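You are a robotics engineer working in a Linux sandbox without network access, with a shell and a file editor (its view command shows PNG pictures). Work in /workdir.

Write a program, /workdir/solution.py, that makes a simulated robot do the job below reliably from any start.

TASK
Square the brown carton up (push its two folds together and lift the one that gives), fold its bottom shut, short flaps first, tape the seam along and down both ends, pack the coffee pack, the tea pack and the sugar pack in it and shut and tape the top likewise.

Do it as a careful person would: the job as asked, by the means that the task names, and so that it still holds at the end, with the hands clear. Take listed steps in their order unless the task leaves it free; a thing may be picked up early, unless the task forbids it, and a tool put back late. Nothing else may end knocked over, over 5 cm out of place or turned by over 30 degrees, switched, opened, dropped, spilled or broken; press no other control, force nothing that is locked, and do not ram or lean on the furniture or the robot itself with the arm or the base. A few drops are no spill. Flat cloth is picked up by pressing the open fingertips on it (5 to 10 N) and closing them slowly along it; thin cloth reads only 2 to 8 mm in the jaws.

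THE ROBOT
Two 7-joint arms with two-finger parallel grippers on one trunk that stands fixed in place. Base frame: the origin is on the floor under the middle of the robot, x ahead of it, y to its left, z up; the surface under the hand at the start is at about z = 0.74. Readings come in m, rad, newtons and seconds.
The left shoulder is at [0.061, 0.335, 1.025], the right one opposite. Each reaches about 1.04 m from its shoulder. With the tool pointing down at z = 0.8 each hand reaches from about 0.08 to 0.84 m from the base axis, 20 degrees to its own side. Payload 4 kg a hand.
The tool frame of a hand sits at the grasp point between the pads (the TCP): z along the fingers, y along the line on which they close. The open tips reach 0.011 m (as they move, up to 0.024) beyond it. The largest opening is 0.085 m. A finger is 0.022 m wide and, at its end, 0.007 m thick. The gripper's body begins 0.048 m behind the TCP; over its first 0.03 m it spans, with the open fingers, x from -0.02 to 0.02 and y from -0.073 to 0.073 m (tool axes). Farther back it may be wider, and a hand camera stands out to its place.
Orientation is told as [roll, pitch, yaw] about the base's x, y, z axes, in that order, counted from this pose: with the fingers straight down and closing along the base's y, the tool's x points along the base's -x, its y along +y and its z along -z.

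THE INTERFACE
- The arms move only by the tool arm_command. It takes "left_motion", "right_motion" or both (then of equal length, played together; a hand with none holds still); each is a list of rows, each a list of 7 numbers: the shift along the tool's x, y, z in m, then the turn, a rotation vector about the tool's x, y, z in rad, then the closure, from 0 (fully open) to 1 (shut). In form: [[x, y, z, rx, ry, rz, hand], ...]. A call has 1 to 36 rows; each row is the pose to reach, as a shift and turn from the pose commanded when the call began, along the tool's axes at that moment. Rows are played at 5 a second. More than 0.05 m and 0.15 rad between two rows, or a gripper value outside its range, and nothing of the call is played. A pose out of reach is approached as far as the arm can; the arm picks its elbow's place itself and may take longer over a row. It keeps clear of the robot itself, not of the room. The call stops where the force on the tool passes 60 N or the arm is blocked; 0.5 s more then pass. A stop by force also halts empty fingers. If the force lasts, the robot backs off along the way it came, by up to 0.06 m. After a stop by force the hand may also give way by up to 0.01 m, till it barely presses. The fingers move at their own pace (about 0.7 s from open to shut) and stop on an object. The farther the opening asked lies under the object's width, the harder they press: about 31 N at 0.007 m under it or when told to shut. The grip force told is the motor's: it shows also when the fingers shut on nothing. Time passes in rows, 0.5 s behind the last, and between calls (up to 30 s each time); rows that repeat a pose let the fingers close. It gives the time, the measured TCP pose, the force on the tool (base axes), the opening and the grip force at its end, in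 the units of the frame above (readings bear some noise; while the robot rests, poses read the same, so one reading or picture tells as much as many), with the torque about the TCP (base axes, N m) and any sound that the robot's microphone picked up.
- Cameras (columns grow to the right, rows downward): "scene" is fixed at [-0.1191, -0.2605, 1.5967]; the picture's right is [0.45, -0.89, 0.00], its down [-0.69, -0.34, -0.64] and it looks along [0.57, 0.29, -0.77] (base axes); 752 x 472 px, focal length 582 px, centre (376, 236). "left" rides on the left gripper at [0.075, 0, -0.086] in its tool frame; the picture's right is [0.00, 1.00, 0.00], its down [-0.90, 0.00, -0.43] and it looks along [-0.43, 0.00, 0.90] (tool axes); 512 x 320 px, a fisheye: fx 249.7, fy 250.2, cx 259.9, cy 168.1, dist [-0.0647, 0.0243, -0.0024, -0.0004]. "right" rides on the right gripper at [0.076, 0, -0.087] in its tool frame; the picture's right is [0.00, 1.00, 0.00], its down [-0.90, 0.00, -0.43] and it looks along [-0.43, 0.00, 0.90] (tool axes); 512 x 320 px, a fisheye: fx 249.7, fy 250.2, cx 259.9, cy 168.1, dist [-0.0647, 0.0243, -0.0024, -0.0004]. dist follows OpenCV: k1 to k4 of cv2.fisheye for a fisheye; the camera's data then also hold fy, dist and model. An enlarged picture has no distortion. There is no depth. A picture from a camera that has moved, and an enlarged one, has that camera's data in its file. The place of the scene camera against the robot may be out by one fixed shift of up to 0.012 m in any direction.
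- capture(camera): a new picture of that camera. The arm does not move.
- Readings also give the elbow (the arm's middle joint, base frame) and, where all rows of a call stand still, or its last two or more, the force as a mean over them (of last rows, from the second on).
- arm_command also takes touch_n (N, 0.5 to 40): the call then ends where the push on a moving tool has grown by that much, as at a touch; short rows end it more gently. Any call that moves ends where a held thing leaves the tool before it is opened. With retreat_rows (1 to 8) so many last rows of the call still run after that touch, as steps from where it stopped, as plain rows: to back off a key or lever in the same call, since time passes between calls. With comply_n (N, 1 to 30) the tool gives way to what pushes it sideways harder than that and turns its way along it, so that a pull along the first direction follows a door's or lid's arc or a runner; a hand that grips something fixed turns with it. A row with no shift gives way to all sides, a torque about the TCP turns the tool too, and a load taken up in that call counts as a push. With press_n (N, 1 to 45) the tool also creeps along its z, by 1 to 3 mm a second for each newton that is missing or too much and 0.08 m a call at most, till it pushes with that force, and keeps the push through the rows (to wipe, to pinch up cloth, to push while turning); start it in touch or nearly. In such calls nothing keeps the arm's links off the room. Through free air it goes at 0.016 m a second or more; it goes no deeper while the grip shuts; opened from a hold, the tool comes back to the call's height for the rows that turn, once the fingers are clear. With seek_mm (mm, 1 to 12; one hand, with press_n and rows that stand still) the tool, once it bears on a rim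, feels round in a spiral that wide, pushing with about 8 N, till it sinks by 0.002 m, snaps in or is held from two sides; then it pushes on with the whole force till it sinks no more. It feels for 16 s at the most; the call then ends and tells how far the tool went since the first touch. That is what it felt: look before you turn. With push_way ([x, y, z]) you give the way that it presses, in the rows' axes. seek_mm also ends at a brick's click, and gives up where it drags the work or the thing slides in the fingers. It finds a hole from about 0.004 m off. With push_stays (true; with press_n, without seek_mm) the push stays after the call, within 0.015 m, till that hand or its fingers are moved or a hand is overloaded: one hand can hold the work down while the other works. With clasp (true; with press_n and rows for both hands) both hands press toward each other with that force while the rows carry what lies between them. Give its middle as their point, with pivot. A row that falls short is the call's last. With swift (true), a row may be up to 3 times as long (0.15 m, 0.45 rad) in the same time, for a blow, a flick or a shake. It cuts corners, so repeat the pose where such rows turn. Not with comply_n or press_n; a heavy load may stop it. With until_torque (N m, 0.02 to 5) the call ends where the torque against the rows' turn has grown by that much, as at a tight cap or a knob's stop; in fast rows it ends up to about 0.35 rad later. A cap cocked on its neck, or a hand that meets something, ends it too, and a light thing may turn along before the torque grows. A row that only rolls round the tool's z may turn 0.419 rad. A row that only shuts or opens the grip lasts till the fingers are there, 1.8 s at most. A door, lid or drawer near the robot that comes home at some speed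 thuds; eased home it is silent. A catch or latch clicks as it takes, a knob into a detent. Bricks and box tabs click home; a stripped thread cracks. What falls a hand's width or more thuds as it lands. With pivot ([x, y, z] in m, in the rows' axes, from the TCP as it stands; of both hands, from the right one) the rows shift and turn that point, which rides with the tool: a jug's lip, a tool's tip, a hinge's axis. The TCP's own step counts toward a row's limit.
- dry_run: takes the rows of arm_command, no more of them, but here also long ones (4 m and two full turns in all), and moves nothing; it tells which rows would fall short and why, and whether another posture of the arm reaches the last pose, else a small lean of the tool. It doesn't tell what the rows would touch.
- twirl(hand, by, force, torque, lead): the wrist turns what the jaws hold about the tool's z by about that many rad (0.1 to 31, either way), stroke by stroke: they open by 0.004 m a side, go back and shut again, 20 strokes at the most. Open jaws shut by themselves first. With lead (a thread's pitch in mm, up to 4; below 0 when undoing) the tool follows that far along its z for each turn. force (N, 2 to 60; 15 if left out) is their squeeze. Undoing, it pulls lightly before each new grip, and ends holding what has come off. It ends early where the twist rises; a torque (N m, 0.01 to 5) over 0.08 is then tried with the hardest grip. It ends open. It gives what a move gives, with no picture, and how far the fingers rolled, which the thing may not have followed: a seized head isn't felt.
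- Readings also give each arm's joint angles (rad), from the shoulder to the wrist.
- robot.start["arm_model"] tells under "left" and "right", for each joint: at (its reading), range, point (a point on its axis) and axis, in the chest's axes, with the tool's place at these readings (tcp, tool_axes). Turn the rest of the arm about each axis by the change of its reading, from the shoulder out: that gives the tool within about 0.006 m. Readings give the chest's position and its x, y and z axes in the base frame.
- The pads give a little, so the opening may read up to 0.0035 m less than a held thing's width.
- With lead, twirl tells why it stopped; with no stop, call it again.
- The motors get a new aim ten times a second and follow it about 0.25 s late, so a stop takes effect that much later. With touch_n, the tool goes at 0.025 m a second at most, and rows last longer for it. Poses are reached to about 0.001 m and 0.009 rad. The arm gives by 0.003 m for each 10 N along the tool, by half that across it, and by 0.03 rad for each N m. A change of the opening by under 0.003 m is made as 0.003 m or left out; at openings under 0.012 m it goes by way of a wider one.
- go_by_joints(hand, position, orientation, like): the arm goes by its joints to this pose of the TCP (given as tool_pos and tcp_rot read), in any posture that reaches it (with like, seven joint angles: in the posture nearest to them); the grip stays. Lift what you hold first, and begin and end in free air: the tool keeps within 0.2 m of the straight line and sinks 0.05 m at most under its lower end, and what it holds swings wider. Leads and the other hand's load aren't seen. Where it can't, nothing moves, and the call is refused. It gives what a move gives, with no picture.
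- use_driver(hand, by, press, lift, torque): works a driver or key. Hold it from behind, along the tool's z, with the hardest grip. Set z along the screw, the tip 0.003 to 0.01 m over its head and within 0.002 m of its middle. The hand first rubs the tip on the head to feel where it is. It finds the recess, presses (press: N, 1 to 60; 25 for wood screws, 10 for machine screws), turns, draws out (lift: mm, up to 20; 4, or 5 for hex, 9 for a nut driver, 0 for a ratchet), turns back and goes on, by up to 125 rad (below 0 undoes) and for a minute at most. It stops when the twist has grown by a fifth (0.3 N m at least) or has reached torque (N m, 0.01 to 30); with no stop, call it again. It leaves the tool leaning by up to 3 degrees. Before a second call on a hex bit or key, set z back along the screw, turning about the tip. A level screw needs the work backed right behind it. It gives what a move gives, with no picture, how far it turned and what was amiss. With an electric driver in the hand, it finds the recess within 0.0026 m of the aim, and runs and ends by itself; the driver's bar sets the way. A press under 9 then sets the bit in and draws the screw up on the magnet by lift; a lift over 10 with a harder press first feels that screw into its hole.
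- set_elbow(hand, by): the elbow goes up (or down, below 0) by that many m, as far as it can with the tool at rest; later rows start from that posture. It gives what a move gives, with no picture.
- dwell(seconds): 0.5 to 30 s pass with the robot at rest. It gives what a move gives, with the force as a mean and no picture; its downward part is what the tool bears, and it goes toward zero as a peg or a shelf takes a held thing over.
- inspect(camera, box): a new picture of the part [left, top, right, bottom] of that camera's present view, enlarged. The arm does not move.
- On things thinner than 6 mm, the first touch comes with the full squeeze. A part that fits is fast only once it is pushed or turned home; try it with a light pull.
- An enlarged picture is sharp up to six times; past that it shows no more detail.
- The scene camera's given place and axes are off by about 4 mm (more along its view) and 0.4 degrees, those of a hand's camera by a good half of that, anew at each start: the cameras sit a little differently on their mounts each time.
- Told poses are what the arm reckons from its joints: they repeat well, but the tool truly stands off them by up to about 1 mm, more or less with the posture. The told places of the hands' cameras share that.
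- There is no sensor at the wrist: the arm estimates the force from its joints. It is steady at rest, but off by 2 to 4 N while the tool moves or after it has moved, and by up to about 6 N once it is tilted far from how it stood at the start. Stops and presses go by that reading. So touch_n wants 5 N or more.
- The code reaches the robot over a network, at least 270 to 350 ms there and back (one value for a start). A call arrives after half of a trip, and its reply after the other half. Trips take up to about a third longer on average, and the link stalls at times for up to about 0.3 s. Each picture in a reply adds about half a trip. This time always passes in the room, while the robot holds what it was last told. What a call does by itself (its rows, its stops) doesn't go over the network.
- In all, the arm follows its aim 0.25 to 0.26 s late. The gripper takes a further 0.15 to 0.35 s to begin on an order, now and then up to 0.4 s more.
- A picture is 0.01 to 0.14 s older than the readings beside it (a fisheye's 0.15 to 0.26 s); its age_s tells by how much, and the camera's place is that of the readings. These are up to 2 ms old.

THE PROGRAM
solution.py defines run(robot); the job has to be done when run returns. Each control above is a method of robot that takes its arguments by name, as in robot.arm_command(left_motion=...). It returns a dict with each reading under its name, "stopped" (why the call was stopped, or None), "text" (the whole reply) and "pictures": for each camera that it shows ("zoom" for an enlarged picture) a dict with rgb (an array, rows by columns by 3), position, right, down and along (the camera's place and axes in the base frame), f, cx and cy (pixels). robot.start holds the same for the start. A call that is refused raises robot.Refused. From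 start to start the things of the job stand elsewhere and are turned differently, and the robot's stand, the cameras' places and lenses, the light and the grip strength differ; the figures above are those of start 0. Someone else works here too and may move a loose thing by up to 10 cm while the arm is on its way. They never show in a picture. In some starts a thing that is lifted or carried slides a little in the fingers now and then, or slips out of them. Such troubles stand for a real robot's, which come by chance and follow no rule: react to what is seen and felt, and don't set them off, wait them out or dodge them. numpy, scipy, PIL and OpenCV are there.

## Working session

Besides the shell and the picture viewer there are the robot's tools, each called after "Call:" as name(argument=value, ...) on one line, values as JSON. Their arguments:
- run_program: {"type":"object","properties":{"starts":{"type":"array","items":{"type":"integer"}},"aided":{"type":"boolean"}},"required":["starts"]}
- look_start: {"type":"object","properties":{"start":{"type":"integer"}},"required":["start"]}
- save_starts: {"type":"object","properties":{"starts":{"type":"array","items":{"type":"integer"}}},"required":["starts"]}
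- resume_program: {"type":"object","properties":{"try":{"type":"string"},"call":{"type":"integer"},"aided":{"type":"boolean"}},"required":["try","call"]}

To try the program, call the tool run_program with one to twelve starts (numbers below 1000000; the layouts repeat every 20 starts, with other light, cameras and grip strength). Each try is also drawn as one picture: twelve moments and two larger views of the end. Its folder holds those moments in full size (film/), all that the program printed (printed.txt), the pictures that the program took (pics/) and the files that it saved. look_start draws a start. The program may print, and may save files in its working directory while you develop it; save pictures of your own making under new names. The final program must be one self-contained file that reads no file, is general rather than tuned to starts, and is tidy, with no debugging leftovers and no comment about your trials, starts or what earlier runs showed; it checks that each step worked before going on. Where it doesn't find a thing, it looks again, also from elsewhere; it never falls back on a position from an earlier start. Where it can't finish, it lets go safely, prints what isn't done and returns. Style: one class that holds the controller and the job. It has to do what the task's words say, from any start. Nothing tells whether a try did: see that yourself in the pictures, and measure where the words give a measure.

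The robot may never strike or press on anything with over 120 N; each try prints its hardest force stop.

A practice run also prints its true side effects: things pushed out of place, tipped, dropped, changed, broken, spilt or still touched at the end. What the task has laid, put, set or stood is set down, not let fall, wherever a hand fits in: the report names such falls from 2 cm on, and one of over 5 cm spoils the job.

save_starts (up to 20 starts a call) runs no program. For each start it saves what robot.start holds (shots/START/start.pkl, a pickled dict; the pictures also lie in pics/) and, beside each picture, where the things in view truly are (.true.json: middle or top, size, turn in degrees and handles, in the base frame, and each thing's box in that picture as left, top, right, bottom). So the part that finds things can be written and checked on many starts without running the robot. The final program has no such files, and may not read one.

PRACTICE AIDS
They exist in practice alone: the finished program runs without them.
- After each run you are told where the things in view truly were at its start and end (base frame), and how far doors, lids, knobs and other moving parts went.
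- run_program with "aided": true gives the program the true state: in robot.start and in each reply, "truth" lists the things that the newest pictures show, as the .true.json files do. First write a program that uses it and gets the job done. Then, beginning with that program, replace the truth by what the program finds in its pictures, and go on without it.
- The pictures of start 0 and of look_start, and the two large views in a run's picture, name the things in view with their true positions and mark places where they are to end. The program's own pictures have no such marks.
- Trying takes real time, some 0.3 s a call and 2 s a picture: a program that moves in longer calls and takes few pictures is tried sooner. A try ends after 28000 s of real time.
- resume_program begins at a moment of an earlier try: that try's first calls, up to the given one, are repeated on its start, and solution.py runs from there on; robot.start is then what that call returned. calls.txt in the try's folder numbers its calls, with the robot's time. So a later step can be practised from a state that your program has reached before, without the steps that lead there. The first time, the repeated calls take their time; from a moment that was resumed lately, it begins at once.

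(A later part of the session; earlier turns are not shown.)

```bash
cd /workdir; sed -n 860,1311p src/main.py
```

```text
            return
        if opened < 30:
            self.both(lambda h: [tips(h, *step) for step in ((2, -0.008), (2, 0.005), (6, 0.007), (6, 0.016))], speed=0.02)
            self.both(lambda h: [tips(h, *step) for step in ((12, 0.016), (20, 0.01), (30, 0.007), (40, 0.006))], speed=0.03)
            self.call("dwell", seconds=0.5)
            if self.force("left")[1] - self.force("right")[1] > 32:
                return self.spread(0.025, 0, speed=0.03)
            self.both(lambda h: [tips(h, a, np.interp(a, [50, 90], [0.005, 0.002])) for a in range(50, 91, 10)], speed=0.04)
            self.call("dwell", seconds=3)
            self.both(lambda h: [*(tips(h, a) for a in (75, 60, 45)), tips(h, 45, -0.02 * (h == "right"))], speed=0.06)
            opened = 45
        self.approach({"right": [astride(opened, 0.06, 0.075), astride(opened), astride(90), astride(135)]})
        self.follow({"left": [tips("left", opened)] * 2, "right": [astride(opened, 0.004, 0.075), astride(opened + 5)]}, speed=0.04)
        angles = np.linspace(opened + 5, 105, 7)
        self.follow({"left": [tips("left", a) for a in angles], "right": [astride(a) for a in angles]}, speed=0.04)
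        self.move("left", tips("left", 105, -0.012, 0.002), speed=0.015)
        self.move("left", tips("left", 105, -0.05, 0.04), tips("left", 105, -0.14, 0.08))
        self.move("right", *(astride(a) for a in range(110, 136, 5)), speed=0.04)
        self.call("dwell", seconds=3)
        self.move("right", *(astride(a, 0) for a in range(130, 89, -10)), astride(90, 0.04), speed=0.04)

    def square_up(self):
        """Open the flat carton to a square tube and stand that on its top flaps."""
        opened = 0
        for higher in (0, 0.001, -0.0007, 0.002, 0, 0.001):
            if opened < 15:
                place = self.line_up()
            if opened < 80:
                self.open_out(place, opened, higher)
            views = self.look_at(self.spot)
            images = [tint(view, "brown") for view in views]
            place, score, opened = max(((*fit(views, images, tube_outline(angle), place, 0.07, 0.3), angle)
                                        for angle in (5, 20, 35, 50, 65, 80, 90)), key=lambda f: f[1])
            opened *= score > 0.5
            if opened >= 80 and self.roll_over(place, 0.0735, 0.1225, 30, 120, 10):
                self.slide_path = []
                return
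        raise Failed("the carton's folds did not give")

    def roll_over(self, place, start, end, roll_from, roll_to, last_tilt):
        """Clasp the end walls at height `start`, turn the carton about the line between the hands and set it on the spot."""
        squeeze, air = -0.0075, 0.17
        here, there = vec(place[0], place[1], wrap(place[2], np.pi / 2)), vec(*self.spot[:2], 0)

        def pose(hand, where, height, roll, tilt, gap):
            out = SIDE[hand] * Y
            level = turn(Y, rad(roll)) @ axes(-out, Z)
            upper = np.sign(level[2, 0])
            edge = on_table(where, (LONG + gap) * out + height * Z + 0.011 * upper * level[:, 0])
            return tip_at(edge, turn(Z, where[2]) @ level @ turn(Y, -upper * rad(tilt)), 0.045, upper)

        def turning(hand):
            return [pose(hand, there, air, roll, 0, squeeze) for roll in np.linspace(roll_from, roll_to, 13)]

        def turned(hand, up, gap):
            return pose(hand, there, end + up, roll_to, last_tilt, gap)

        self.approach({h: [pose(h, here, start + 0.13, roll_from, 30, 0.06), pose(h, here, start, roll_from, 30, 0),
                           *turning(h), turned(h, 0, 0)] for h in HANDS})
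        self.both(lambda h: [pose(h, here, start, roll_from, 30, 0.025)])
        if not self.clasp(lambda h: [pose(h, here, start, roll_from, 30, squeeze)], Y, 8):
            return False
        self.both(lambda h: [pose(h, here, start + 0.04, roll_from, 30, squeeze), pose(h, here, air, roll_from, 15, squeeze),
                             pose(h, there, air, roll_from, 0, squeeze)], speed=0.1, spin=0.4)
        self.both(turning, spin=0.5)
        self.both(lambda h: [pose(h, there, air, roll_to, last_tilt / 2, squeeze), turned(h, 0.02, squeeze)], speed=0.1, spin=0.4)
        self.both(lambda h: [turned(h, 0, squeeze), turned(h, 0, 0.01)], speed=0.04)
        self.clasping = False
        self.both(lambda h: [turned(h, 0, 0.04), turned(h, 0.15, 0.05)])
        return True

    def clasp(self, poses, line, least):
        """Bring the hands together along a line; tell if each of them presses on the carton, else part them again."""
        self.both(poses, speed=0.04)
        self.clasping = (self.force("left") - self.force("right")) @ line > 2 * least
        if not self.clasping:
            self.spread(0.03, 0, speed=0.04)
        return self.clasping

    def swivel(self, place, rim, yaw):
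        """Clasp the standing carton from left and right and slide it to the work spot, turned to this yaw."""
        skew = wrap(place[2], np.pi / 2)
        half = LONG if abs(np.sin(place[2])) > 0.7 else SHORT
        here, there = vec(place[0], place[1], skew), vec(*self.spot[:2], skew + yaw - place[2])

        def pose(hand, share, gap, up=0.0):
            where = here + share * (there - here)
            out = SIDE[hand] * turn(Z, where[2]) @ Y
            return tip_at(on_table(where) + (half + gap) * out + (rim - 0.03 + up) * Z, leaning(out, 4, -out), 0.06, 1)

        def arc(hand):
            return [pose(hand, share, -0.003) for share in np.linspace(0, 1, 10)]

        self.approach({h: [pose(h, 0, 0.025, 0.13), *arc(h)] for h in HANDS})
        self.both(lambda h: [pose(h, 0, 0.025)])
        if not self.clasp(lambda h: arc(h)[:1], turn(Z, skew) @ Y, 3):
            return
        self.both(arc, speed=0.08, spin=0.4)
        self.both(lambda h: [pose(h, 1, 0.012)], speed=0.04)
        self.clasping = False
        self.both(lambda h: [pose(h, 1, 0.012, 0.05), pose(h, 0.83, 0.04, 0.09), pose(h, 0.55, 0.06, 0.13),
                             pose(h, 0.28, 0.06, 0.13), pose(h, 0, 0.06, 0.13)])

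    def settle(self, rim, yaw):
        """The place of the standing carton, once it is at the work spot with its seam at this yaw."""
        for _ in range(4):
            place, self.views = self.find_carton(rim, yaw)
            if (abs(place - vec(*self.spot[:2], yaw)) < (0.015, 0.015, 0.09)).all():
                return place
            self.swivel(place, rim, yaw)
        raise Failed("the carton does not stay at the work spot")

    def quarter_turn(self, place, rim):
        yaw = np.pi / 2 * round(place[2] / (np.pi / 2))
        self.swivel(place, rim, yaw + self.sense() * np.pi / 2)
        return self.settle(rim, np.pi / 2 - yaw)

    def sense(self):
        """Which way the carton is turned: the arm on whose side it stands takes the far wall."""
        return 1 if self.spot[1] < 0.03 else -1

    def fold_short(self, place, rim, over):
        """Fold both short flaps in, past shut, and hold them till their creases have set."""
        def pose(hand, angle):
            out, a = SIDE[hand] * heading(place[2]), rad(angle)
            along, face = Z * np.cos(a) - out * np.sin(a), out * np.cos(a) + Z * np.sin(a)
            point = on_table(place) + 0.1 * out + (rim - BOARD) * Z + np.interp(angle, [68, 88], [0.056, 0.042]) * along
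            return tip_at(point + BOARD * face, leaning(out, 15, out), 0.0, np.interp(angle, [68, 88], [-1, 1]))

        self.approach({h: [moved(pose(h, -20), 0.06 * Z), pose(h, 90)] for h in HANDS})
        self.both(lambda h: [pose(h, -20)])
        self.both(lambda h: [pose(h, a) for a in (*range(-10, over, 10), over)], speed=0.05)
        self.call("dwell", seconds=6)
        self.both(lambda h: [pose(h, a) for a in range(over - 10, int(0.6 * over) - 20, -10)], speed=0.05)
        self.spread(0.03, 0.08)

    def short_flaps_down(self, place, rim):
        """Tell by a look straight down whether neither short flap still stands."""
        self.approach({h: [(on_table(place, vec(0.127 * SIDE[h], 0, rim + 0.15)), axes(-Z, -SIDE[h] * Y), 0.085)] for h in HANDS})
        for hand in HANDS:
            view = self.look(hand)
            flap = [[on_table(place, vec(SIDE[hand] * LONG, y, rim + z)) for y in (-0.03, 0, 0.03)] for z in (0.045, 0.06)]
            if sample(view, tint(view, "brown"), np.array(flap)).mean() > 0.7:
                return False
        return True

    def fold_long(self, place, rim, packed):
        """Fold both long flaps shut and hold them till their creases have set."""
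        left = heading(place[2] + np.pi / 2)

        def pose(hand, angle, up=0.0):
            out, a = SIDE[hand] * left, rad(angle)
            along, face = Z * np.cos(a) - out * np.sin(a), out * np.cos(a) + Z * np.sin(a)
            point = on_table(place) + 0.07 * out + (rim + up) * Z + np.interp(angle, [58, 72], [0.052, 0.032]) * along
            return tip_at(point + BOARD * face, leaning(out, 25, out), 0.04, np.interp(angle, [58, 72], [-1, 1]))

        def fold(hand):
            return [*(pose(hand, a) for a in range(-10, 91, 10)), pose(hand, 90, -0.008)]

        def pin(up):
            return tip_at(on_table(place) + 0.026 * left + (rim + up) * Z, leaning(left, 5, left), 0.085)

        routes = {h: [pose(h, -20, 0.06), *fold(h)] for h in HANDS}
        if packed:      # the short flaps could not be bent far, so one hand keeps them down at first
            self.approach(dict(routes, left=[pin(0.11), pin(0), *fold("left")]))
            self.move("left", pin(0.05), pin(0), speed=0.06)
            if self.move("left", pin(-0.03), speed=0.02, touch_n=15):
                self.shift("left", -0.003 * Z, speed=0.02)
            self.move("right", pose("right", -20))
            self.move("right", *fold("right"), speed=0.05)
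            self.move("left", pin(0.095), pose("left", -20, 0.05), pose("left", -20), speed=0.1)
            self.move("left", *fold("left"), speed=0.05)
        else:
            self.approach(routes)
            self.both(lambda h: [pose(h, -20)])
            self.both(fold, speed=0.05)
        self.call("dwell", seconds=4)
        shut = all(self.force(hand)[2] < 25 for hand in HANDS)
        self.spread(0.02, 0.05, speed=0.05)
        if not shut:
            raise Failed("the long flaps do not lie flat")

    def shut(self, rim, packed):
        for _ in range(3):
            place = self.settle(rim, np.pi / 2)
            self.fold_short(place, rim, 108 if packed else 158)
            if self.short_flaps_down(place, rim):
                return self.fold_long(self.quarter_turn(self.settle(rim, np.pi / 2), rim), rim, packed)
        raise Failed("the short flaps do not stay down")

    def turn_upright(self):
        if not any(self.roll_over(self.settle(BOTTOM_RIM, np.pi / 2), 0.10, 0.0755, 205, 25, 30) for _ in range(3)):
            raise Failed("the carton could not be clasped")
        self.settle(TOP_RIM, np.pi / 2)

    # ---- the tape gun

    def gun_grip(self, place, upturned=False):
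        return on_table(place, HANDLE_END if upturned else GRIP_FROM_HUB), axes(-Z, heading(place[2]))

    def hub_in_hand(self):
        """Where the hub of the held gun is, in the axes of the hand."""
        view, (p, R), step = self.look("right"), self.measured("right"), 0.0005
        plane = HUB + step * np.dstack([*np.mgrid[-100:100, -100:100], np.zeros((200, 200))])
        red = (sample(view, tint(view, "red"), p + plane @ R.T) > 0.5).astype(np.uint8)
        rims = cv2.findContours(cv2.morphologyEx(red, cv2.MORPH_OPEN, np.ones((5, 5), np.uint8)),
                                cv2.RETR_EXTERNAL, cv2.CHAIN_APPROX_NONE)[0]
        if not rims:
            return np.full(3, np.inf)
        (column, row), radius = cv2.minEnclosingCircle(max(rims, key=cv2.contourArea))
        camera = (view["position"] - p) @ R
        return camera + (plane[0, 0] + step * vec(row, column, 0) - camera) * HUB_RADIUS / (radius * step)

    def seated(self, pose):
        """The hand's pose that puts the gun where it would be at this pose had it not slid in the jaws."""
        pitch = 0.9 * self.slid[2] / HUB[0]
        R = pose[1] @ turn(Y, pitch)
        return pose[0] - (self.slid[0] + pitch * HUB[2]) * R[:, 0], R

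    def swing(self):
        """Poses that turn the gun from lying at its home to upright, its nose always just over the table."""
        start = self.gun_grip(self.gun_home)[0]
        end, poses = vec(min(start[0], 0.45), self.spot[1] - 0.23, 0), []
        for share, pitch in ((0, 0), (0.25, 3), (0.5, 10), (0.7, 22), (0.85, 38), (0.95, 55), (1, 72), (1, 90)):
            nose = heading(self.gun_home[2] * (1 - share) - share * np.pi / 2)
            R = axes(-Z, nose) @ turn(Y, -rad(pitch))
            height = TABLE + np.interp(pitch, [55, 72], [0.006, 0.02]) - (GUN_CORNERS @ R[2]).min()
            poses.append((vec(*(start + share * (end - start))[:2], height), R))
        return poses

    def find_gun(self, then):
        """Bring the right hand over the gun's handle, where a close look shows it."""
        for _ in range(4):
            expected = self.places["gun"]
            p, R = self.gun_grip(expected)
            self.approach({"right": [(p + 0.17 * Z, R, 0.05), self.gun_grip(expected, self.upturned), *then]})
            if not self.look_closely("right", "gun"):
                self.search("gun")
            elif (abs(wrap(self.places["gun"] - expected, 2 * np.pi)) < (0.012, 0.012, 0.15)).all():
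                return
        raise Failed("the tape gun could not be reached")

    def grip_gun(self):
        """Close on the handle, as near to the roll as the fingers get down beside it."""
        p, R = self.gun_grip(self.places["gun"], self.upturned)
        self.move("right", (p + 0.1 * Z, R))
        for back in (0, 0.003, 0.006):
            grip = (p - back * R[:, 0], R)
            self.move("right", moved(grip, 0.055 * Z))
            if not self.move("right", grip, touch_n=12):
                break
        if self.p["right"][2] > p[2] + 0.004 or not self.grip("right", HANDLE_WIDTH):
            raise Slipped("the tape gun is not in the jaws")
        self.seat, self.slid = self.hub_in_hand() - back * X, np.zeros(3)

    def turn_gun_over(self):
        """Lift the upturned gun by its handle's end, so that it swings down in the jaws, and lay it on its other side."""
        length, over = 0.275, vec(self.spot[0], self.spot[1] - 0.26, TABLE)

        def pose(back, height, lean):
            return over - back * Y + height * Z, leaning(-Y, lean, -Y)

        p, R = self.gun_grip(self.places["gun"], True)
        height = 0.33 if p[1] < self.spot[1] - 0.1 else 0.5
        turning = min(([(over - 0.07 * Y + height * Z, axes(-Z, heading(yaw))) for yaw in np.linspace(self.places["gun"][2], end, 5)]
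                       for end in (-np.pi / 2, 3 * np.pi / 2)), key=lambda poses: self.posture("right", [(p, R), *poses])[1])
        self.find_gun([*turning, pose(0, 0.3, 50)])
        self.grip_gun()
        self.jaws("right", HANDLE_WIDTH - 0.003)
        self.move("right", (p + 0.25 * Z, R), moved(self.overhead("right", (p, R)), (height - 0.35) * Z), *turning, speed=0.12)
        self.jaws("right", 0.01)
        self.move("right", pose(0.07, 0.33, 0), pose(0, 0.3, 50), speed=0.1, spin=0.5)
        self.move("right", pose(0, 0.17, 50), touch_n=7)
        height = self.p["right"][2] - TABLE
        steep = np.arcsin(min(height / length, 0.99))
        arc = [pose(length * (np.cos(a) - np.cos(steep)), 0.027 + (height - 0.027) * np.sin(a) / np.sin(steep),
                    np.interp(a, [0.2, 0.8], [0, 50])) for a in np.linspace(steep, 0, 9)]
        self.move("right", *arc[:-1], speed=0.06, spin=0.4)
        self.move("right", arc[-1], touch_n=10)
        self.release("right", 0.05)
        self.shift("right", 0.1 * Z)
        self.search("gun")

    def gun_slid(self):
        """Note how the gun has moved in the jaws, and tell how far."""
        self.slid = np.clip(self.hub_in_hand() - self.seat, -0.02, 0.02)
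        return abs(self.slid).max()

    def lay_gun_down(self):
        """Set the held gun down at its home, from just above."""
        self.gun_slid()
        grip = self.seated(self.gun_grip(self.gun_home))
        self.move("right", moved(grip, -0.012 * Z), touch_n=10)
        self.release("right", 0.05)
        self.move("right", moved(grip, 0.17 * Z))
        self.places["gun"] = self.gun_home

    def gun_at_home(self):
        return not self.upturned and (abs(wrap(self.places["gun"] - self.gun_home, 2 * np.pi)) < (0.02, 0.02, 0.15)).all()

    def bring_gun_home(self):
        home = self.gun_grip(self.gun_home)
        self.search("gun")
        for _ in range(5):
            if self.upturned:
                self.turn_gun_over()
                continue
            self.find_gun([home])
            if self.gun_at_home():
                return
            up = Z * (0.02 if abs(wrap(self.places["gun"][2] - self.gun_home[2], 2 * np.pi)) < 0.6 else 0.2)
            self.grip_gun()
            self.move("right", (self.p["right"] + up, self.R["right"]), moved(home, up), moved(home, 0.02 * Z), speed=0.15)
            self.lay_gun_down()
        raise Failed("the tape gun could not be put back")

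    def tape(self, rim, end, misses):
        """Lay one strip up the far end wall and along the seam, and note whether it ran unbroken.

        With each miss so far, the roller is pressed harder on the wall and the gun may have slid more in the jaws.
        """
        def hold(up):
            return tip_at(on_table(place, vec(-0.06, 0, rim + up)), leaning(-X, 25, X), 0.06, -1)

        def gun(x, up, y=0.0):
            R = turn(Z, place[2]) @ axes(Y, -Z)
            return self.seated((on_table(place, vec(x, y, rim + up)) - R @ ROLLER, R))

        def roll_to(x):
            ahead = (x - (self.p["right"] + self.R["right"] @ ROLLER - on_table(place)) @ heading(place[2])) * heading(place[2])
            still = [(self.p["right"], self.R["right"])] * 5
            self.move("right", *still, moved(still[0], ahead), speed=0.03, press_n=9, push_way=(-Z @ self.R["right"]).tolist())

        place, swing, self.slid = self.settle(rim, 0), self.swing(), np.zeros(3)
        low, leeway = 0.035 - rim, 0.007 + 0.002 * misses
        self.find_gun([*swing, gun(0.13, low), gun(-0.09, 0.01)])
        if not self.gun_at_home():
            raise Slipped("the tape gun is not at its place")
        self.approach({"left": [hold(0.1), hold(0)]})
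        self.move("left", hold(0.06), hold(-0.0055), speed=0.05)
        if not 3 < self.force("left")[2] < 25:
            raise Failed("the flaps do not lie flat under the hand")
        self.grip_gun()
        self.move("right", *swing, speed=0.12, spin=0.5)
        if self.gun_slid() < leeway:
            self.move("right", gun(0.13, low, -0.13), gun(0.13, low), gun(0.13, -0.062), speed=0.12)
            if self.gun_slid() < leeway:
                wall = np.interp(self.now["right_grip_force"], [20, 28], [0.097, 0.102]) - 0.001 * misses   # weak jaws give way
                self.move("right", gun(0.119, -0.062), gun(wall, -0.052), gun(wall, -0.042), speed=0.02)
                self.heard = []
                self.move("right", gun(wall, 0.005), gun(wall, 0.016), gun(0.092, 0.012), speed=0.02)
                on_wall = "rip" in self.heard
                roll_to(0.03)
                self.move("left", hold(0.03), moved(hold(0.12), 0.22 * Y))
                roll_to(-0.088)
                self.strips[end] = on_wall and "snap" not in self.heard and self.heard.count("rip") >= 6
                p, R = gun(-0.075, 0.09)
                self.move("right", gun(-0.088, 0.03), (p, turn(Y, rad(20)) @ R), speed=0.1)     # drawn away and tipped, the tape parts
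                self.move("right", gun(-0.05, 0.035, -0.08), gun(-0.03, 0.0, -0.15), swing[-1], speed=0.2)
            else:
                self.move("right", gun(0.13, low + 0.01), gun(0.13, low + 0.01, -0.13), swing[-1], speed=0.1)
        self.move("right", *swing[::-1], speed=0.12, spin=0.5)
        self.lay_gun_down()
        if not (self.look_closely("right", "gun") and self.gun_at_home()):
            raise Slipped("the tape gun is not at its place")

    def taped(self, place, rim):
        """Whether tape shows all along the seam, and for each hand whether it does on the end wall that it faces."""
        def redder(view, points):
            across = np.array([0, 0.008, -0.008, 0.045, -0.045, 0.052, -0.052])[:, None] * Y
            colour = sample(view, view["colour"], on_table(place, np.array(points)[:, None] + across))
            redness = colour[..., 0] / (colour[..., 1] + 1e-6)
            return redness[:, :3].mean(1) > 1.07 * redness[:, 3:].mean(1)

        seam = np.any([redder(view, [vec(x, 0, rim) for x in np.linspace(-0.08, 0.08, 11)]) for view in self.views], 0)
        ends = {view["hand"]: redder(view, [vec(SIDE[view["hand"]] * LONG, 0, rim - down) for down in (0.012, 0.022, 0.032)])
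                for view in self.views}
        return seam.all(), {hand: end.sum() >= 2 for hand, end in ends.items()}

    def lay_strip(self, rim, end):
        for misses in range(7):
            try:
                if self.places["gun"] is None:
                    self.bring_gun_home()
                if not self.strips[end]:
                    self.tape(rim, end, misses)
                if self.strips[end]:
                    return
            except Slipped as reason:
                print(f"The hands look for the tape gun, because {reason}.")
                self.release("right", 0.06)
                self.places["gun"] = None
        raise Failed("no unbroken strip of tape could be laid")

    def seal(self, rim):
        """Tape the seam from each end wall in turn, until it is covered and taped down both."""
        self.strips = [False, False]
        leaving = "left" if self.sense() > 0 else "right"
        for attempt in range(6):
            end = attempt % 2
            if not self.strips[end]:
                self.lay_strip(rim, end)
            place = self.quarter_turn(self.settle(rim, 0), rim)
            seam, ends = self.taped(place, rim)
            self.strips[end] = ends[leaving] and seam
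            if all(self.strips) and all(ends.values()):
                return
            self.swivel(place, rim, (1 + self.sense()) * np.pi / 2)
        raise Failed("the tape does not cover the seam and both ends")

    # ---- the job

    def steps(self):
        return [("find the things", self.survey),
                ("make room for the carton", self.make_room),
                ("square the carton up", self.square_up),
                ("fold the bottom shut", lambda: self.shut(BOTTOM_RIM, False)),
                ("tape the bottom", lambda: self.seal(BOTTOM_RIM)),
                ("turn the carton upright", self.turn_upright),
                ("pack the coffee, the tea and the sugar", self.fill),
                ("fold the top shut", lambda: self.shut(TOP_RIM, True)),
                ("tape the top", lambda: self.seal(TOP_RIM))]

    def let_go(self):
        """Set down whatever the hands hold and take them out of the way."""
        if self.clasping:
            self.spread(0, -0.12, touch_n=8)
            apart = 0.03 * unit(self.p["left"] - self.p["right"])
            self.both(lambda h: [(self.p[h] + SIDE[h] * apart, self.R[h])], speed=0.04)
        for hand in HANDS:
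            if self.held[hand]:
                upright = axes(-Z, np.cross(Z, self.R[hand][:, 1]))
                self.move(hand, (vec(*self.p[hand][:2], TABLE + 0.02), upright), touch_n=8)
                self.release(hand, self.opening(hand) + 0.012)
        self.rise(*HANDS)

    def run(self):
        steps = self.steps()
        try:
            while steps:
                steps[0][1]()
                print("Done:", steps.pop(0)[0])
        except (Failed, self.robot.Refused) as reason:
            print(f"Stopped, because {reason}. Not done:", "; ".join(name for name, _ in steps))
        try:
            self.let_go()
        except (Failed, self.robot.Refused) as reason:
            print(f"The hands could not be taken clear, because {reason}.")


def run(robot):
    CartonPacker(robot).run()
```

```bash
cd /workdir; cat src/dev.py; cat lg.py; cat mk2.py; cat tmp/ed.py; cat sv.py; cat fm.py
```

```text
# ======== development only ========
import pickle, base64, zlib, sys, time as _time
_fit = fit
FITS = []
def fit(*a):
    r = _fit(*a); FITS.append(round(float(r[1]), 2)); return r

class Dev(CartonPacker):
    def __init__(self, robot):
        if STATE:
            S = pickle.loads(zlib.decompress(base64.b64decode(STATE)))
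            robot.start = dict(robot.start, arm_model=S["model"]); robot.start.setdefault("chest position", S["chest"])
        super().__init__(robot)
        self.T, self.shots, self.depth = {}, [], 0
        if STATE:
            self.__dict__.update(S); self.g = {h: self.opening(h) for h in HANDS}
        for n in PACKS: self.stances.setdefault(n, (*PACKS[n][1], 0))
        if STATE and self.gun_home is None and "gun" in self.places: self.gun_home = self.places["gun"]
    def note(self, *a):
        print(f"{self.now['time']:.0f}", *a)
    def st(self, hand):
        L = self.now
        return f"{hand[0]}{np.round(L[hand+'_tool_pos'],4).tolist()} F{L[hand+'_force']} w{L[hand+'_gripper_width']}"
    def call(self, control, **args):
        who = [f.f_code.co_name for f in self.frames() if f.f_code.co_name not in ("call", "play", "follow", "move", "both", "shift", "<lambda>", "wrapper", "<listcomp>", "<genexpr>")][0]
        try:
            r = super().call(control, **args)
        except self.robot.Refused as e:
            self.note("REFUSED", who, control, args.get("hand"), str(e)[:200]); raise
        if control == "capture":
            self.T.update({t["name"].replace("brown carton ", ""): t for t in r.get("truth", [])}); self.lastT = r.get("truth", [])
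        else:
            hands = [h for h in HANDS if h + "_motion" in args or args.get("hand") == h] or HANDS
            extra = [l[:150] for l in r["text"].split("\n") if any(k in l for k in ("reach", "heard", "slid", "short"))]
            if r["stopped"]: extra.append("touch" if "as much as was asked" in r["stopped"] else "STOP " + r["stopped"][:110])
            if extra or who not in ("approach", "rise", "jaws", "spread"):
                self.note("  .", who, *[self.st(h) for h in hands], *(["! " + " | ".join(extra)] if extra else []))
        return r
    def frames(self):
        f = sys._getframe(1)
        while f: yield f; f = f.f_back
    def posture(self, hand, poses):
        q, cost = super().posture(hand, poses)
        if cost > 0.9 and sys._getframe(1).f_code.co_name == "approach": self.note("cost", hand, sys._getframe(2).f_code.co_name, np.round(q, 1), round(cost, 2))
        return q, cost
    def look(self, hand):
        v = super().look(hand)
        self.shots.append(dict(time=self.now["time"], view={k: x for k, x in v.items() if k != "colour"}, truth=getattr(self, "lastT", []), cast=self.cast[hand],
                               who=[f.f_code.co_name for f in self.frames()][1:5]))
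        return v
    def carton_truth(self):
        T = self.T; c = T.get("brown carton")
        if not c: return ""
        return f"true {c['centre']} {c['yaw']:.0f} " + " ".join(f"{''.join(w[0] for w in k.split())}={v['now']:.0f}" for k, v in sorted(T.items()) if abs(v.get("now", 0)) > 1.5)
    def find(self, name, views, *a):
        FITS.clear(); ok = super().find(name, views, *a); p = self.places.get(name, np.zeros(3))
        t = self.T.get({"gun": "red tape gun", "flat carton": "brown carton"}.get(name, name + " pack")); e = ""
        if t and ok:
            c, yaw = vec(*t["centre"]), rad(t["yaw"])
            if name == "gun": c = vec(*t["handles"][0]) + turn(Z, yaw) @ vec(0.131, 0.0265, 0)
            if name == "flat carton": c = c + 0.07 * heading(yaw); yaw += np.pi / 2
            e = f"err {np.round((p[:2]-c[:2])*1e3,1).tolist()} {np.degrees(wrap(p[2]-yaw)):.1f}"
        self.note("find", name + "(up)" * (name == "gun" and self.upturned), ok, np.round(p, 3).tolist(), sorted(FITS)[::-1][:4], e, *([self.stances[name], t and t["centre"][2]] if name in self.fallen else [])); return ok
    def find_carton(self, rim, yaw):
        FITS.clear()
        try: p, v = super().find_carton(rim, yaw)
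        except Failed: self.note("carton?", FITS, self.carton_truth()); raise
        self.note("carton", np.round(p, 4).tolist(), FITS, self.carton_truth()); return p, v
    def look_at(self, place):
        self.T = {}; return super().look_at(place)
    def roll_over(self, place, *a):
        self.note("roll", np.round(place, 4).tolist(), FITS[-7:], self.carton_truth()); return super().roll_over(place, *a)
    def open_out(self, place, *a):
        self.note("open", np.round(place, 4).tolist(), a, FITS[-7:], self.carton_truth()); super().open_out(place, *a)
    def choose_spot(self):
        super().choose_spot(); self.note("spot", np.round(self.spot, 3), "edge", GRID[self.bench][:, 0].min().round(3), "left", GRID[self.bench][:, 1].max().round(3))
    def hub_in_hand(self):
        h = super().hub_in_hand(); self.note("hub", np.round(h * 1e3, 1), "T", np.round(vec(*self.now["right_ft_torque"]) @ self.R["right"], 2), "grip", self.now["right_grip_force"]); return h
    def taped(self, *a):
        r = super().taped(*a); self.note("taped", bool(r[0]), {h: bool(e) for h, e in r[1].items()}); return r
    def stow(self, name):
        r = super().stow(name); self.note("stowed", name, r, FITS[-1:], self.T.get(name + " pack", {}).get("centre")); return r
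    def nudge(self, name):
        self.note("NUDGE", name); super().nudge(name)
    def steps(self):
        def wrap_step(k, step):
            def wrapper():
                S = {n: v for n, v in self.__dict__.items() if n not in ("robot", "now", "shots", "views", "T", "lastT")}
                pickle.dump((self.now["time"], S), open(f"state{k}.pkl", "wb")); self.note("== step", k, f"cpu {_time.process_time():.0f}")
                step()
            return wrapper
        return [(n, wrap_step(k, s)) for k, (n, s) in enumerate(super().steps())][FIRST:LAST] + [("extra", lambda: extra(self))]

def run(robot):
    import io, contextlib
    job, out = Dev(robot), io.StringIO()
    try:
        with contextlib.redirect_stdout(out):
            job.run()
    finally:
        open("log.txt", "w").write(out.getvalue())
        pickle.dump(job.shots, open("shots.pkl", "wb"))
        print("\n".join(l[:200] for l in out.getvalue().split("\n") if l.startswith(("Stopped", "The "))) or "all done")
"""lg.py run [start [from to] [grep]] : compact view of dev logs"""
import sys,glob,re
a=sys.argv[1:]
ds=sorted(glob.glob(f'runs/{a[0]}*'+(f'_start{a[1]}' if len(a)>1 and a[1]!='-' else '')))
for d in ds:
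    L=open(d+'/log.txt').read().split('\n')
    L=[re.sub(r'STOP stopped in row \d+ \((\w)\w+ hand\): the held thing left the tool.*',r'left-tool(\1)',l).replace(', ',',').replace('  . ','') for l in L if l and not l.startswith('Done')]
    if len(a)>=4 and a[2][0].isdigit():
        t=0
        for l in L:
            if l[0].isdigit(): t=float(l.split()[0])
            if float(a[2])<=t<=float(a[3]) and (len(a)<5 or re.search(a[4],l)): print(l[:190])
    else:
        print('##',d[5:],L[-1].split()[0])
        pat=a[2] if len(a)>2 else r'^The|^Stopped|REFUSED|reach|STOP|thud|False|carton\?|cost .* ([2-9]\.|\d\d+\.)\d+$'
        for l in L:
            if re.search(pat,l): print('  ',l[:190])
"""mk2.py [run first [last]] | final"""
import os,sys,glob,pickle,base64,zlib,re
a=sys.argv[1:]; main=open('src/main.py').read()
if a[:1]==['final']:
    open('solution.py','w').write(main); sys.exit()
state=None; first=0; last=None
if a and a[0]!='-':
    d=sorted(glob.glob('runs/'+a[0]+'*'))[0]; first=int(a[1]); t,S=pickle.load(open(f'{d}/state{first}.pkl','rb'))
    state=base64.b64encode(zlib.compress(pickle.dumps(S))).decode()
    L=[l.split() for l in open(d+'/calls.txt') if l[0].isdigit()]
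    print('resume',d,min(L,key=lambda l:abs(float(l[1])-t)),t)
if len(a)>2: last=int(a[2])
open('solution.py','w').write(main[:main.index('def run(robot):')]+open('src/dev.py').read()+(open(os.environ['X']).read() if 'X' in os.environ else '\ndef extra(self): pass\n')+f'\nSTATE={state!r}\nFIRST,LAST={first},{last}\n')
s=open('src/main.py').read()
def rep(a,b,n=1):
    global s
    assert s.count(a)==n,(s.count(a),a); s=s.replace(a,b)
def between(a,b,new):
    global s
    i=s.index(a); j=s.index(b,i); s=s[:i]+new+s[j:]
def save(): open('src/main.py','w').write(s)
"""sv.py run who-filter cols scale [slice] : montage of the program's views (shots.pkl) -> tmp/a.png"""
import sys,glob,pickle,numpy as np,cv2
d=sorted(glob.glob('runs/'+sys.argv[1]+'*'))[-1]
S=pickle.load(open(d+'/shots.pkl','rb')); a=sys.argv[2:]+[None]*4
if a[0] and a[0]!='all':
    if a[0][0].isdigit():
        lo,hi=map(float,a[0].split('-')); S=[s for s in S if lo<=s['time']<=hi]
    else: S=[s for s in S if any(k in s['who'] for k in a[0].split(','))]
if a[3]: S=eval('S['+a[3]+']') if ':' in a[3] else [S[int(i)] for i in a[3].split(',')]
c=int(a[1] or 3); k=float(a[2] or 1); ims=[]
for s in S:
    im=cv2.resize(s['view']['rgb'],None,fx=k,fy=k,interpolation=cv2.INTER_AREA if k<1 else cv2.INTER_CUBIC).copy()
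    cv2.putText(im,f"{s['time']:.0f} {s['view']['hand'][0]} {s['who'][0]}",(3,14),0,0.45,(0,255,255),1); ims.append(im)
while len(ims)%c: ims.append(ims[0]*0)
cv2.imwrite('tmp/a.png',np.vstack([np.hstack(ims[i:i+c]) for i in range(0,len(ims),c)])[...,::-1]); print(len(S))
"""fm.py run slice cols scale [x0 y0 x1 y1] : montage of film frames -> tmp/a.png"""
import cv2,glob,numpy as np,sys
a=sys.argv[1:]; f=sorted(glob.glob(sorted(glob.glob('runs/'+a[0]+'*'))[-1]+'/film/*'))
f=eval('f['+a[1]+']') if ':' in a[1] else [f[int(i)] for i in a[1].split(',')]
c=int(a[2]); k=float(a[3]); ims=[]
for x in f:
    im=cv2.imread(x)
    if len(a)>4: x0,y0,x1,y1=map(int,a[4:8]); im=im[y0:y1,x0:x1]
    im=cv2.resize(im,None,fx=k,fy=k,interpolation=cv2.INTER_AREA if k<1 else cv2.INTER_CUBIC).copy(); cv2.putText(im,x.split('/')[-1][:-4],(3,14),0,0.45,(0,255,255),1); ims.append(im)
while len(ims)%c: ims.append(ims[0]*0)
cv2.imwrite('tmp/a.png',np.vstack([np.hstack(ims[i:i+c]) for i in range(0,len(ims),c)]))
```

```bash
cd /workdir; python3 lg.py 052; echo; python3 lg.py 052 132 0 9999 '== step|spot|^[0-9]+ carton'
```

```text
## 052_start105 1547
   576 taped True {'left': True,'right': False}
   1331 taped True {'left': True,'right': False}
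## 052_start113 1541
   574 taped True {'left': True,'right': False}
   1325 taped True {'left': True,'right': False}
## 052_start119 1646
   612 taped True {'left': True,'right': False}
   1429 taped True {'left': True,'right': False}
## 052_start121 1518
   568 taped True {'left': True,'right': False}
   1305 taped True {'left': True,'right': False}
## 052_start122 1650
   578 taped True {'left': True,'right': False}
   The sugar slipped out of the hand; looking for it.
   992 find sugar False [0.566,0.232,0.01] [0.23,0.15,0.13,0.11]  (0.032,0.054,0.088,0) 0.756
   The sugar slipped out of the hand; looking for it.
   1043 find sugar False [0.565,0.234,0.036] [0.27,0.22,0.19,0.11]  (0.032,0.054,0.088,0) 0.756
   1435 taped True {'left': True,'right': False}
## 052_start126 Stopped,because
   573 taped True {'left': True,'right': False}
   930 put l[0.4966,0.1463,0.9752] F[0.0,0.3,-0.8] w0.0383 ! heard: thud | left-tool(l)
   The tea slipped out of the hand; looking for it.
   940 find tea False [0.496,0.232,0.01] []  (0.085,0.05,0.038,0) 0.759
   Stopped,because the tea could not be carried. Not done: pack the coffee,the tea and the sugar; fold the top shut; tape the top; extra
## 052_start132 Stopped,because
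   612 taped True {'left': True,'right': False}
   787 carton? [0.02,0.08,0.04,0.08,0.05,0.09,0.04,0.05,0.04,0.03,0.03,0.04,0.06,0.04,0.1,0.05,0.04,0.06,0.03,0.01,0.12,0.12,0.11,0.03,0.14,0.15,0.02,0.05,0.02,0.02,0.02,0.08,0.09,0.14,0.04,0.0
   Stopped,because the carton does not stand as it should. Not done: tape the bottom; turn the carton upright; pack the coffee,the tea and the sugar; fold the top shut; tape the top; extra
## 052_start134 1506
   537 taped True {'left': True,'right': False}
   1291 taped True {'left': True,'right': False}

0 == step 0 cpu 0
38 == step 1 cpu 3
38 spot [ 0.45 -0.02  0.74] edge 0.26 left 0.32
101 == step 2 cpu 6
279 == step 3 cpu 9
297 carton [0.449,-0.02,1.5872] [0.89,0.67,0.69,0.72,0.75,0.76] true [0.377,-0.017,0.861] -90 bw=92 lw=88 rw=88
365 carton [0.4489,-0.0201,1.5703] [0.89,0.67,0.69,0.71,0.74,0.76] true [0.377,-0.017,0.861] -91 bw=92 lbf=88 lw=88 rbf=89 rw=88
426 carton [0.4498,-0.0198,-0.0045] [0.79,0.69,0.69,0.65,0.6,0.51] true [0.449,-0.092,0.861] -1 bw=90 lbf=88 lw=90 rbf=89 rw=90
445 == step 4 cpu 12
453 carton [0.4499,-0.0197,-0.0065] [0.81,0.7,0.71,0.67,0.61,0.53] true [0.45,-0.092,0.861] 0 bbf=52 bw=90 fbf=52 lbf=88 lw=90 rbf=89 rw=90
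552 carton [0.4501,-0.019,-0.0062] [0.83,0.69,0.72,0.69,0.61,0.53] true [0.45,-0.091,0.861] 0 bbf=89 bw=90 fbf=89 lbf=90 lw=90 rbf=90 rw=90
612 carton [0.4497,-0.0213,1.5785] [0.98,0.71,0.73,0.76,0.76,0.75] true [0.521,-0.021,0.861] 90 bbf=89 bw=90 fbf=89 lbf=90 lw=90 rbf=90 rw=90
673 carton [0.4506,-0.0195,-0.0069] [0.84,0.7,0.73,0.69,0.61,0.53] true [0.45,0.052,0.861] 180 bbf=89 bw=90 fbf=89 lbf=90 lw=90 rbf=90 rw=90
787 carton? [0.02,0.08,0.04,0.08,0.05,0.09,0.04,0.05,0.04,0.03,0.03,0.04,0.06,0.04,0.1,0.05,0.04,0.06,0.03,0.01,0.12,0.12,0.11,0.03,0.14,0.15,0.02,0.05,0.02,0.02,0.02,0.08,0.09,0.14,0.04,0.0
```

```bash
cd /workdir; python3 lg.py 052 132 673 800; ls runs/052_start132/film
```

```text
673 carton [0.4506,-0.0195,-0.0069] [0.84,0.7,0.73,0.69,0.61,0.53] true [0.45,0.052,0.861] 180 bbf=89 bw=90 fbf=89 lbf=90 lw=90 rbf=90 rw=90
684 find gun True [0.542,-0.369,0.453] [1.0,0.2] err [3.4,4.3] -0.1
693 tape l[0.3924,-0.0202,0.9357] F[-3.0,4.0,11.3] w0.0619
694 grip_gun r[0.4898,-0.4237,0.8702] F[1.5,0.0,0.5] w0.0504
695 grip_gun r[0.4899,-0.4241,0.8252] F[1.9,-0.1,1.7] w0.0504
697 grip_gun r[0.4905,-0.4247,0.8147] F[-0.7,0.5,3.6] w0.0504 ! touch
698 grip_gun r[0.4866,-0.4247,0.8245] F[1.5,1.8,0.1] w0.0504
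701 grip_gun r[0.4867,-0.4245,0.7692] F[2.0,1.1,2.6] w0.0504
703 hub [ 70.5 -27.2 -26.1] T [-0.08 -0.5   0.19] grip 22.6
711 tape r[0.4493,-0.249,0.9491] F[-0.6,-1.5,-3.3] w0.0221
711 hub [ 71.8 -26.8 -20.1] T [0.02 0.85 0.35] grip 22.4
716 tape r[0.6127,-0.0204,1.0288] F[-0.8,-0.5,-3.8] w0.0221
716 hub [ 72.1 -27.  -19.3] T [0.15 0.79 0.26] grip 22.9
720 tape r[0.5821,-0.0213,1.0494] F[4.3,0.8,-4.6] w0.0221 ! heard: rip
724 tape r[0.5742,-0.0198,1.1028] F[1.9,-0.4,-2.9] w0.0221
728 roll_to r[0.5152,-0.0207,1.0959] F[7.3,-1.2,6.2] w0.0255 ! heard: snap,rip
731 tape l[0.3917,0.201,1.0596] F[0.2,2.3,-2.4] w0.0603
737 roll_to r[0.3818,-0.0193,1.0386] F[1.4,-1.3,-2.9] w0.0221 ! heard: snap
740 tape r[0.4088,-0.0206,1.1818] F[-0.1,-0.4,-4.3] w0.0221
743 tape r[0.4508,-0.2498,0.949] F[0.4,0.7,-3.0] w0.0221
751 tape r[0.4878,-0.4251,0.7742] F[1.6,0.4,-2.5] w0.0221
751 hub [ 70.5 -27.6 -23.3] T [-0.24 -0.2  -0.04] grip 22.9
753 lay_gun_down r[0.4874,-0.4255,0.7695] F[0.4,-0.2,1.0] w0.0221 ! touch
757 lay_gun_down r[0.4825,-0.427,0.9406] F[1.7,0.1,-0.6] w0.0497
757 find gun True [0.54,-0.367,0.457] [1.0,0.22] err [2.9,4.7] 0.2
787 carton? [0.02,0.08,0.04,0.08,0.05,0.09,0.04,0.05,0.04,0.03,0.03,0.04,0.06,0.04,0.1,0.05,0.04,0.06,0.03,0.01,0.12,0.12,0.11,0.03,0.14,0.15,0.02,0.05,0.02,0.02,0.02,0.08,0.09,0.14,0.04,0.0
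Stopped,because the carton does not stand as it should. Not done: tape the bottom; turn the carton upright; pack the coffee,the tea and the sugar; fold the top shut; tape the top; extra
00_0s.png
01_39s.png
02_75s.png
03_101s.png
04_134s.png
05_170s.png
06_233s.png
07_296s.png
08_386s.png
09_491s.png
10_661s.png
11_789s.png
```

```bash
cd /workdir; python3 lg.py 052 126 890 1100 | head -90
```

```text
901 carton [0.4488,-0.1424,1.6147] [0.96,0.64,0.65,0.64,0.63,0.62] true [0.521,-0.141,0.792] -89 bbf=90 bw=91 lbf=90 lw=89 rbf=90 rw=89
901 stowed coffee True [0.54] [0.45,-0.149,0.767]
906 carton [0.4488,-0.1425,1.6151] [0.96,0.64,0.64,0.64,0.63,0.62] true [0.521,-0.141,0.792] -89 bbf=90 bw=91 lbf=90 lw=89 rbf=90 rw=89
918 find tea True [0.496,0.232,0.01] [1.0] err [-3.5,1.5] 0.6
925 take l[0.5094,0.2313,0.7744] F[-0.2,-1.2,0.5] w0.0704
930 put l[0.4966,0.1463,0.9752] F[0.0,0.3,-0.8] w0.0383 ! heard: thud | left-tool(l)
The tea slipped out of the hand; looking for it.
931 look_for_fallen l[0.4964,0.1459,0.9798] F[0.2,-0.2,-1.1] w0.0383
940 find tea False [0.496,0.232,0.01] []  (0.085,0.05,0.038,0) 0.759
958 find tea True [0.492,0.179,0.217] [0.64,0.39,0.38,0.31] err [0.0,-7.7] 1.4 (0.085,0.038,0.05,0) 0.759
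968 find tea True [0.49,0.187,0.183] [1.0,0.79,0.63,0.44] err [-2.5,-0.0] -0.5 (0.085,0.05,0.038,0) 0.759
975 find tea True [0.489,0.187,0.188] [1.0,0.72,0.51,0.43] err [-3.0,0.0] -0.3 (0.085,0.05,0.038,0) 0.759
982 take l[0.5015,0.1895,0.7752] F[-1.5,0.0,0.4] w0.07
989 put l[0.4495,-0.1786,0.9745] F[-0.4,-0.2,-1.0] w0.0491
992 put l[0.4508,-0.1795,0.8219] F[-5.7,7.6,22.0] w0.0491
993 put l[0.4518,-0.1811,0.8183] F[-0.4,-0.7,0.3] w0.0491 ! touch
997 put l[0.4519,-0.1808,0.9748] F[-1.3,-0.4,-0.2] w0.0605
1005 find tea True [0.452,-0.197,-1.531] [1.0,0.66,0.54,0.54] err [-0.8,-5.7] 0.3 (0.085,0.05,0.038,0.04) 0.806
1015 find tea True [0.452,-0.196,-1.531] [1.0,0.73,0.57,0.54] err [-1.0,-5.3] 0.3 (0.085,0.05,0.038,0.04) 0.806
1022 take l[0.4514,-0.1838,0.8217] F[-0.9,-0.5,0.4] w0.0632
1029 put l[0.4612,0.065,1.0223] F[0.0,-1.5,0.0] w0.0497
1032 put l[0.4623,0.0649,0.7999] F[-2.0,-0.4,-0.3] w0.0497
1034 put l[0.4622,0.0654,0.7756] F[-0.6,0.3,1.5] w0.0491 ! touch
1039 put l[0.4621,0.0654,1.0217] F[-1.6,-0.3,-0.4] w0.0605
1044 find tea True [0.452,0.066,0.0] [1.0] err [-2.5,-0.0] 0.0
1051 take l[0.4653,0.0666,0.7744] F[-0.6,-0.6,1.2] w0.0704
1059 put l[0.4498,-0.1791,0.9752] F[-1.2,-0.3,-0.1] w0.0491
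1061 put l[0.4508,-0.1791,0.8209] F[-3.9,4.4,20.7] w0.0491
1062 put l[0.4513,-0.1796,0.821] F[-1.4,-0.3,1.9] w0.0491 ! touch
1066 put l[0.4511,-0.1791,0.975] F[-0.5,0.4,-1.5] w0.0605
1074 find tea True [0.451,-0.195,-1.536] [1.0,0.66,0.54,0.54] err [-1.5,-5.5] -0.0 (0.085,0.05,0.038,0.04) 0.806
1083 find tea True [0.451,-0.195,-1.521] [1.0,0.74,0.55,0.54] err [-1.5,-5.5] 0.8 (0.085,0.05,0.038,0.04) 0.806
1091 take l[0.4503,-0.1825,0.8218] F[-2.1,-0.9,0.4] w0.0632
1098 put l[0.462,0.0648,1.0227] F[-0.2,-0.4,-1.4] w0.0491
```

```bash
cd /workdir; python3 lg.py 052 126 840 902; python3 sv.py 052_start126 880-945 3 0.9
```

```text
846 carton [0.4492,-0.1426,1.6106] [0.93,0.65,0.65,0.65,0.65,0.63] true [0.521,-0.141,0.792] -90 bw=91 fbf=90 lbf=90 lw=89 rbf=90 rw=89
846 == step 6 cpu 19
851 carton [0.4492,-0.1425,1.6111] [0.95,0.65,0.65,0.65,0.64,0.63] true [0.521,-0.141,0.792] -90 bw=91 fbf=90 lbf=90 lw=89 rbf=90 rw=89
863 find coffee True [0.492,0.107,0.106] [1.0] err [-2.0,0.5] 0.1
870 take l[0.5029,0.1076,0.7747] F[-1.0,-0.6,1.0] w0.072
877 put l[0.4477,-0.1064,0.9748] F[0.0,0.7,-1.4] w0.0511
880 put l[0.4478,-0.1067,0.8071] F[-1.1,-1.2,0.2] w0.0511
882 put l[0.4482,-0.1066,0.7828] F[-0.7,-1.3,1.6] w0.0511 ! touch
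886 put l[0.4475,-0.1067,0.9746] F[0.1,-0.9,-1.1] w0.0625
901 carton [0.4488,-0.1424,1.6147] [0.96,0.64,0.65,0.64,0.63,0.62] true [0.521,-0.141,0.792] -89 bbf=90 bw=91 lbf=90 lw=89 rbf=90 rw=89
901 stowed coffee True [0.54] [0.45,-0.149,0.767]
7
```

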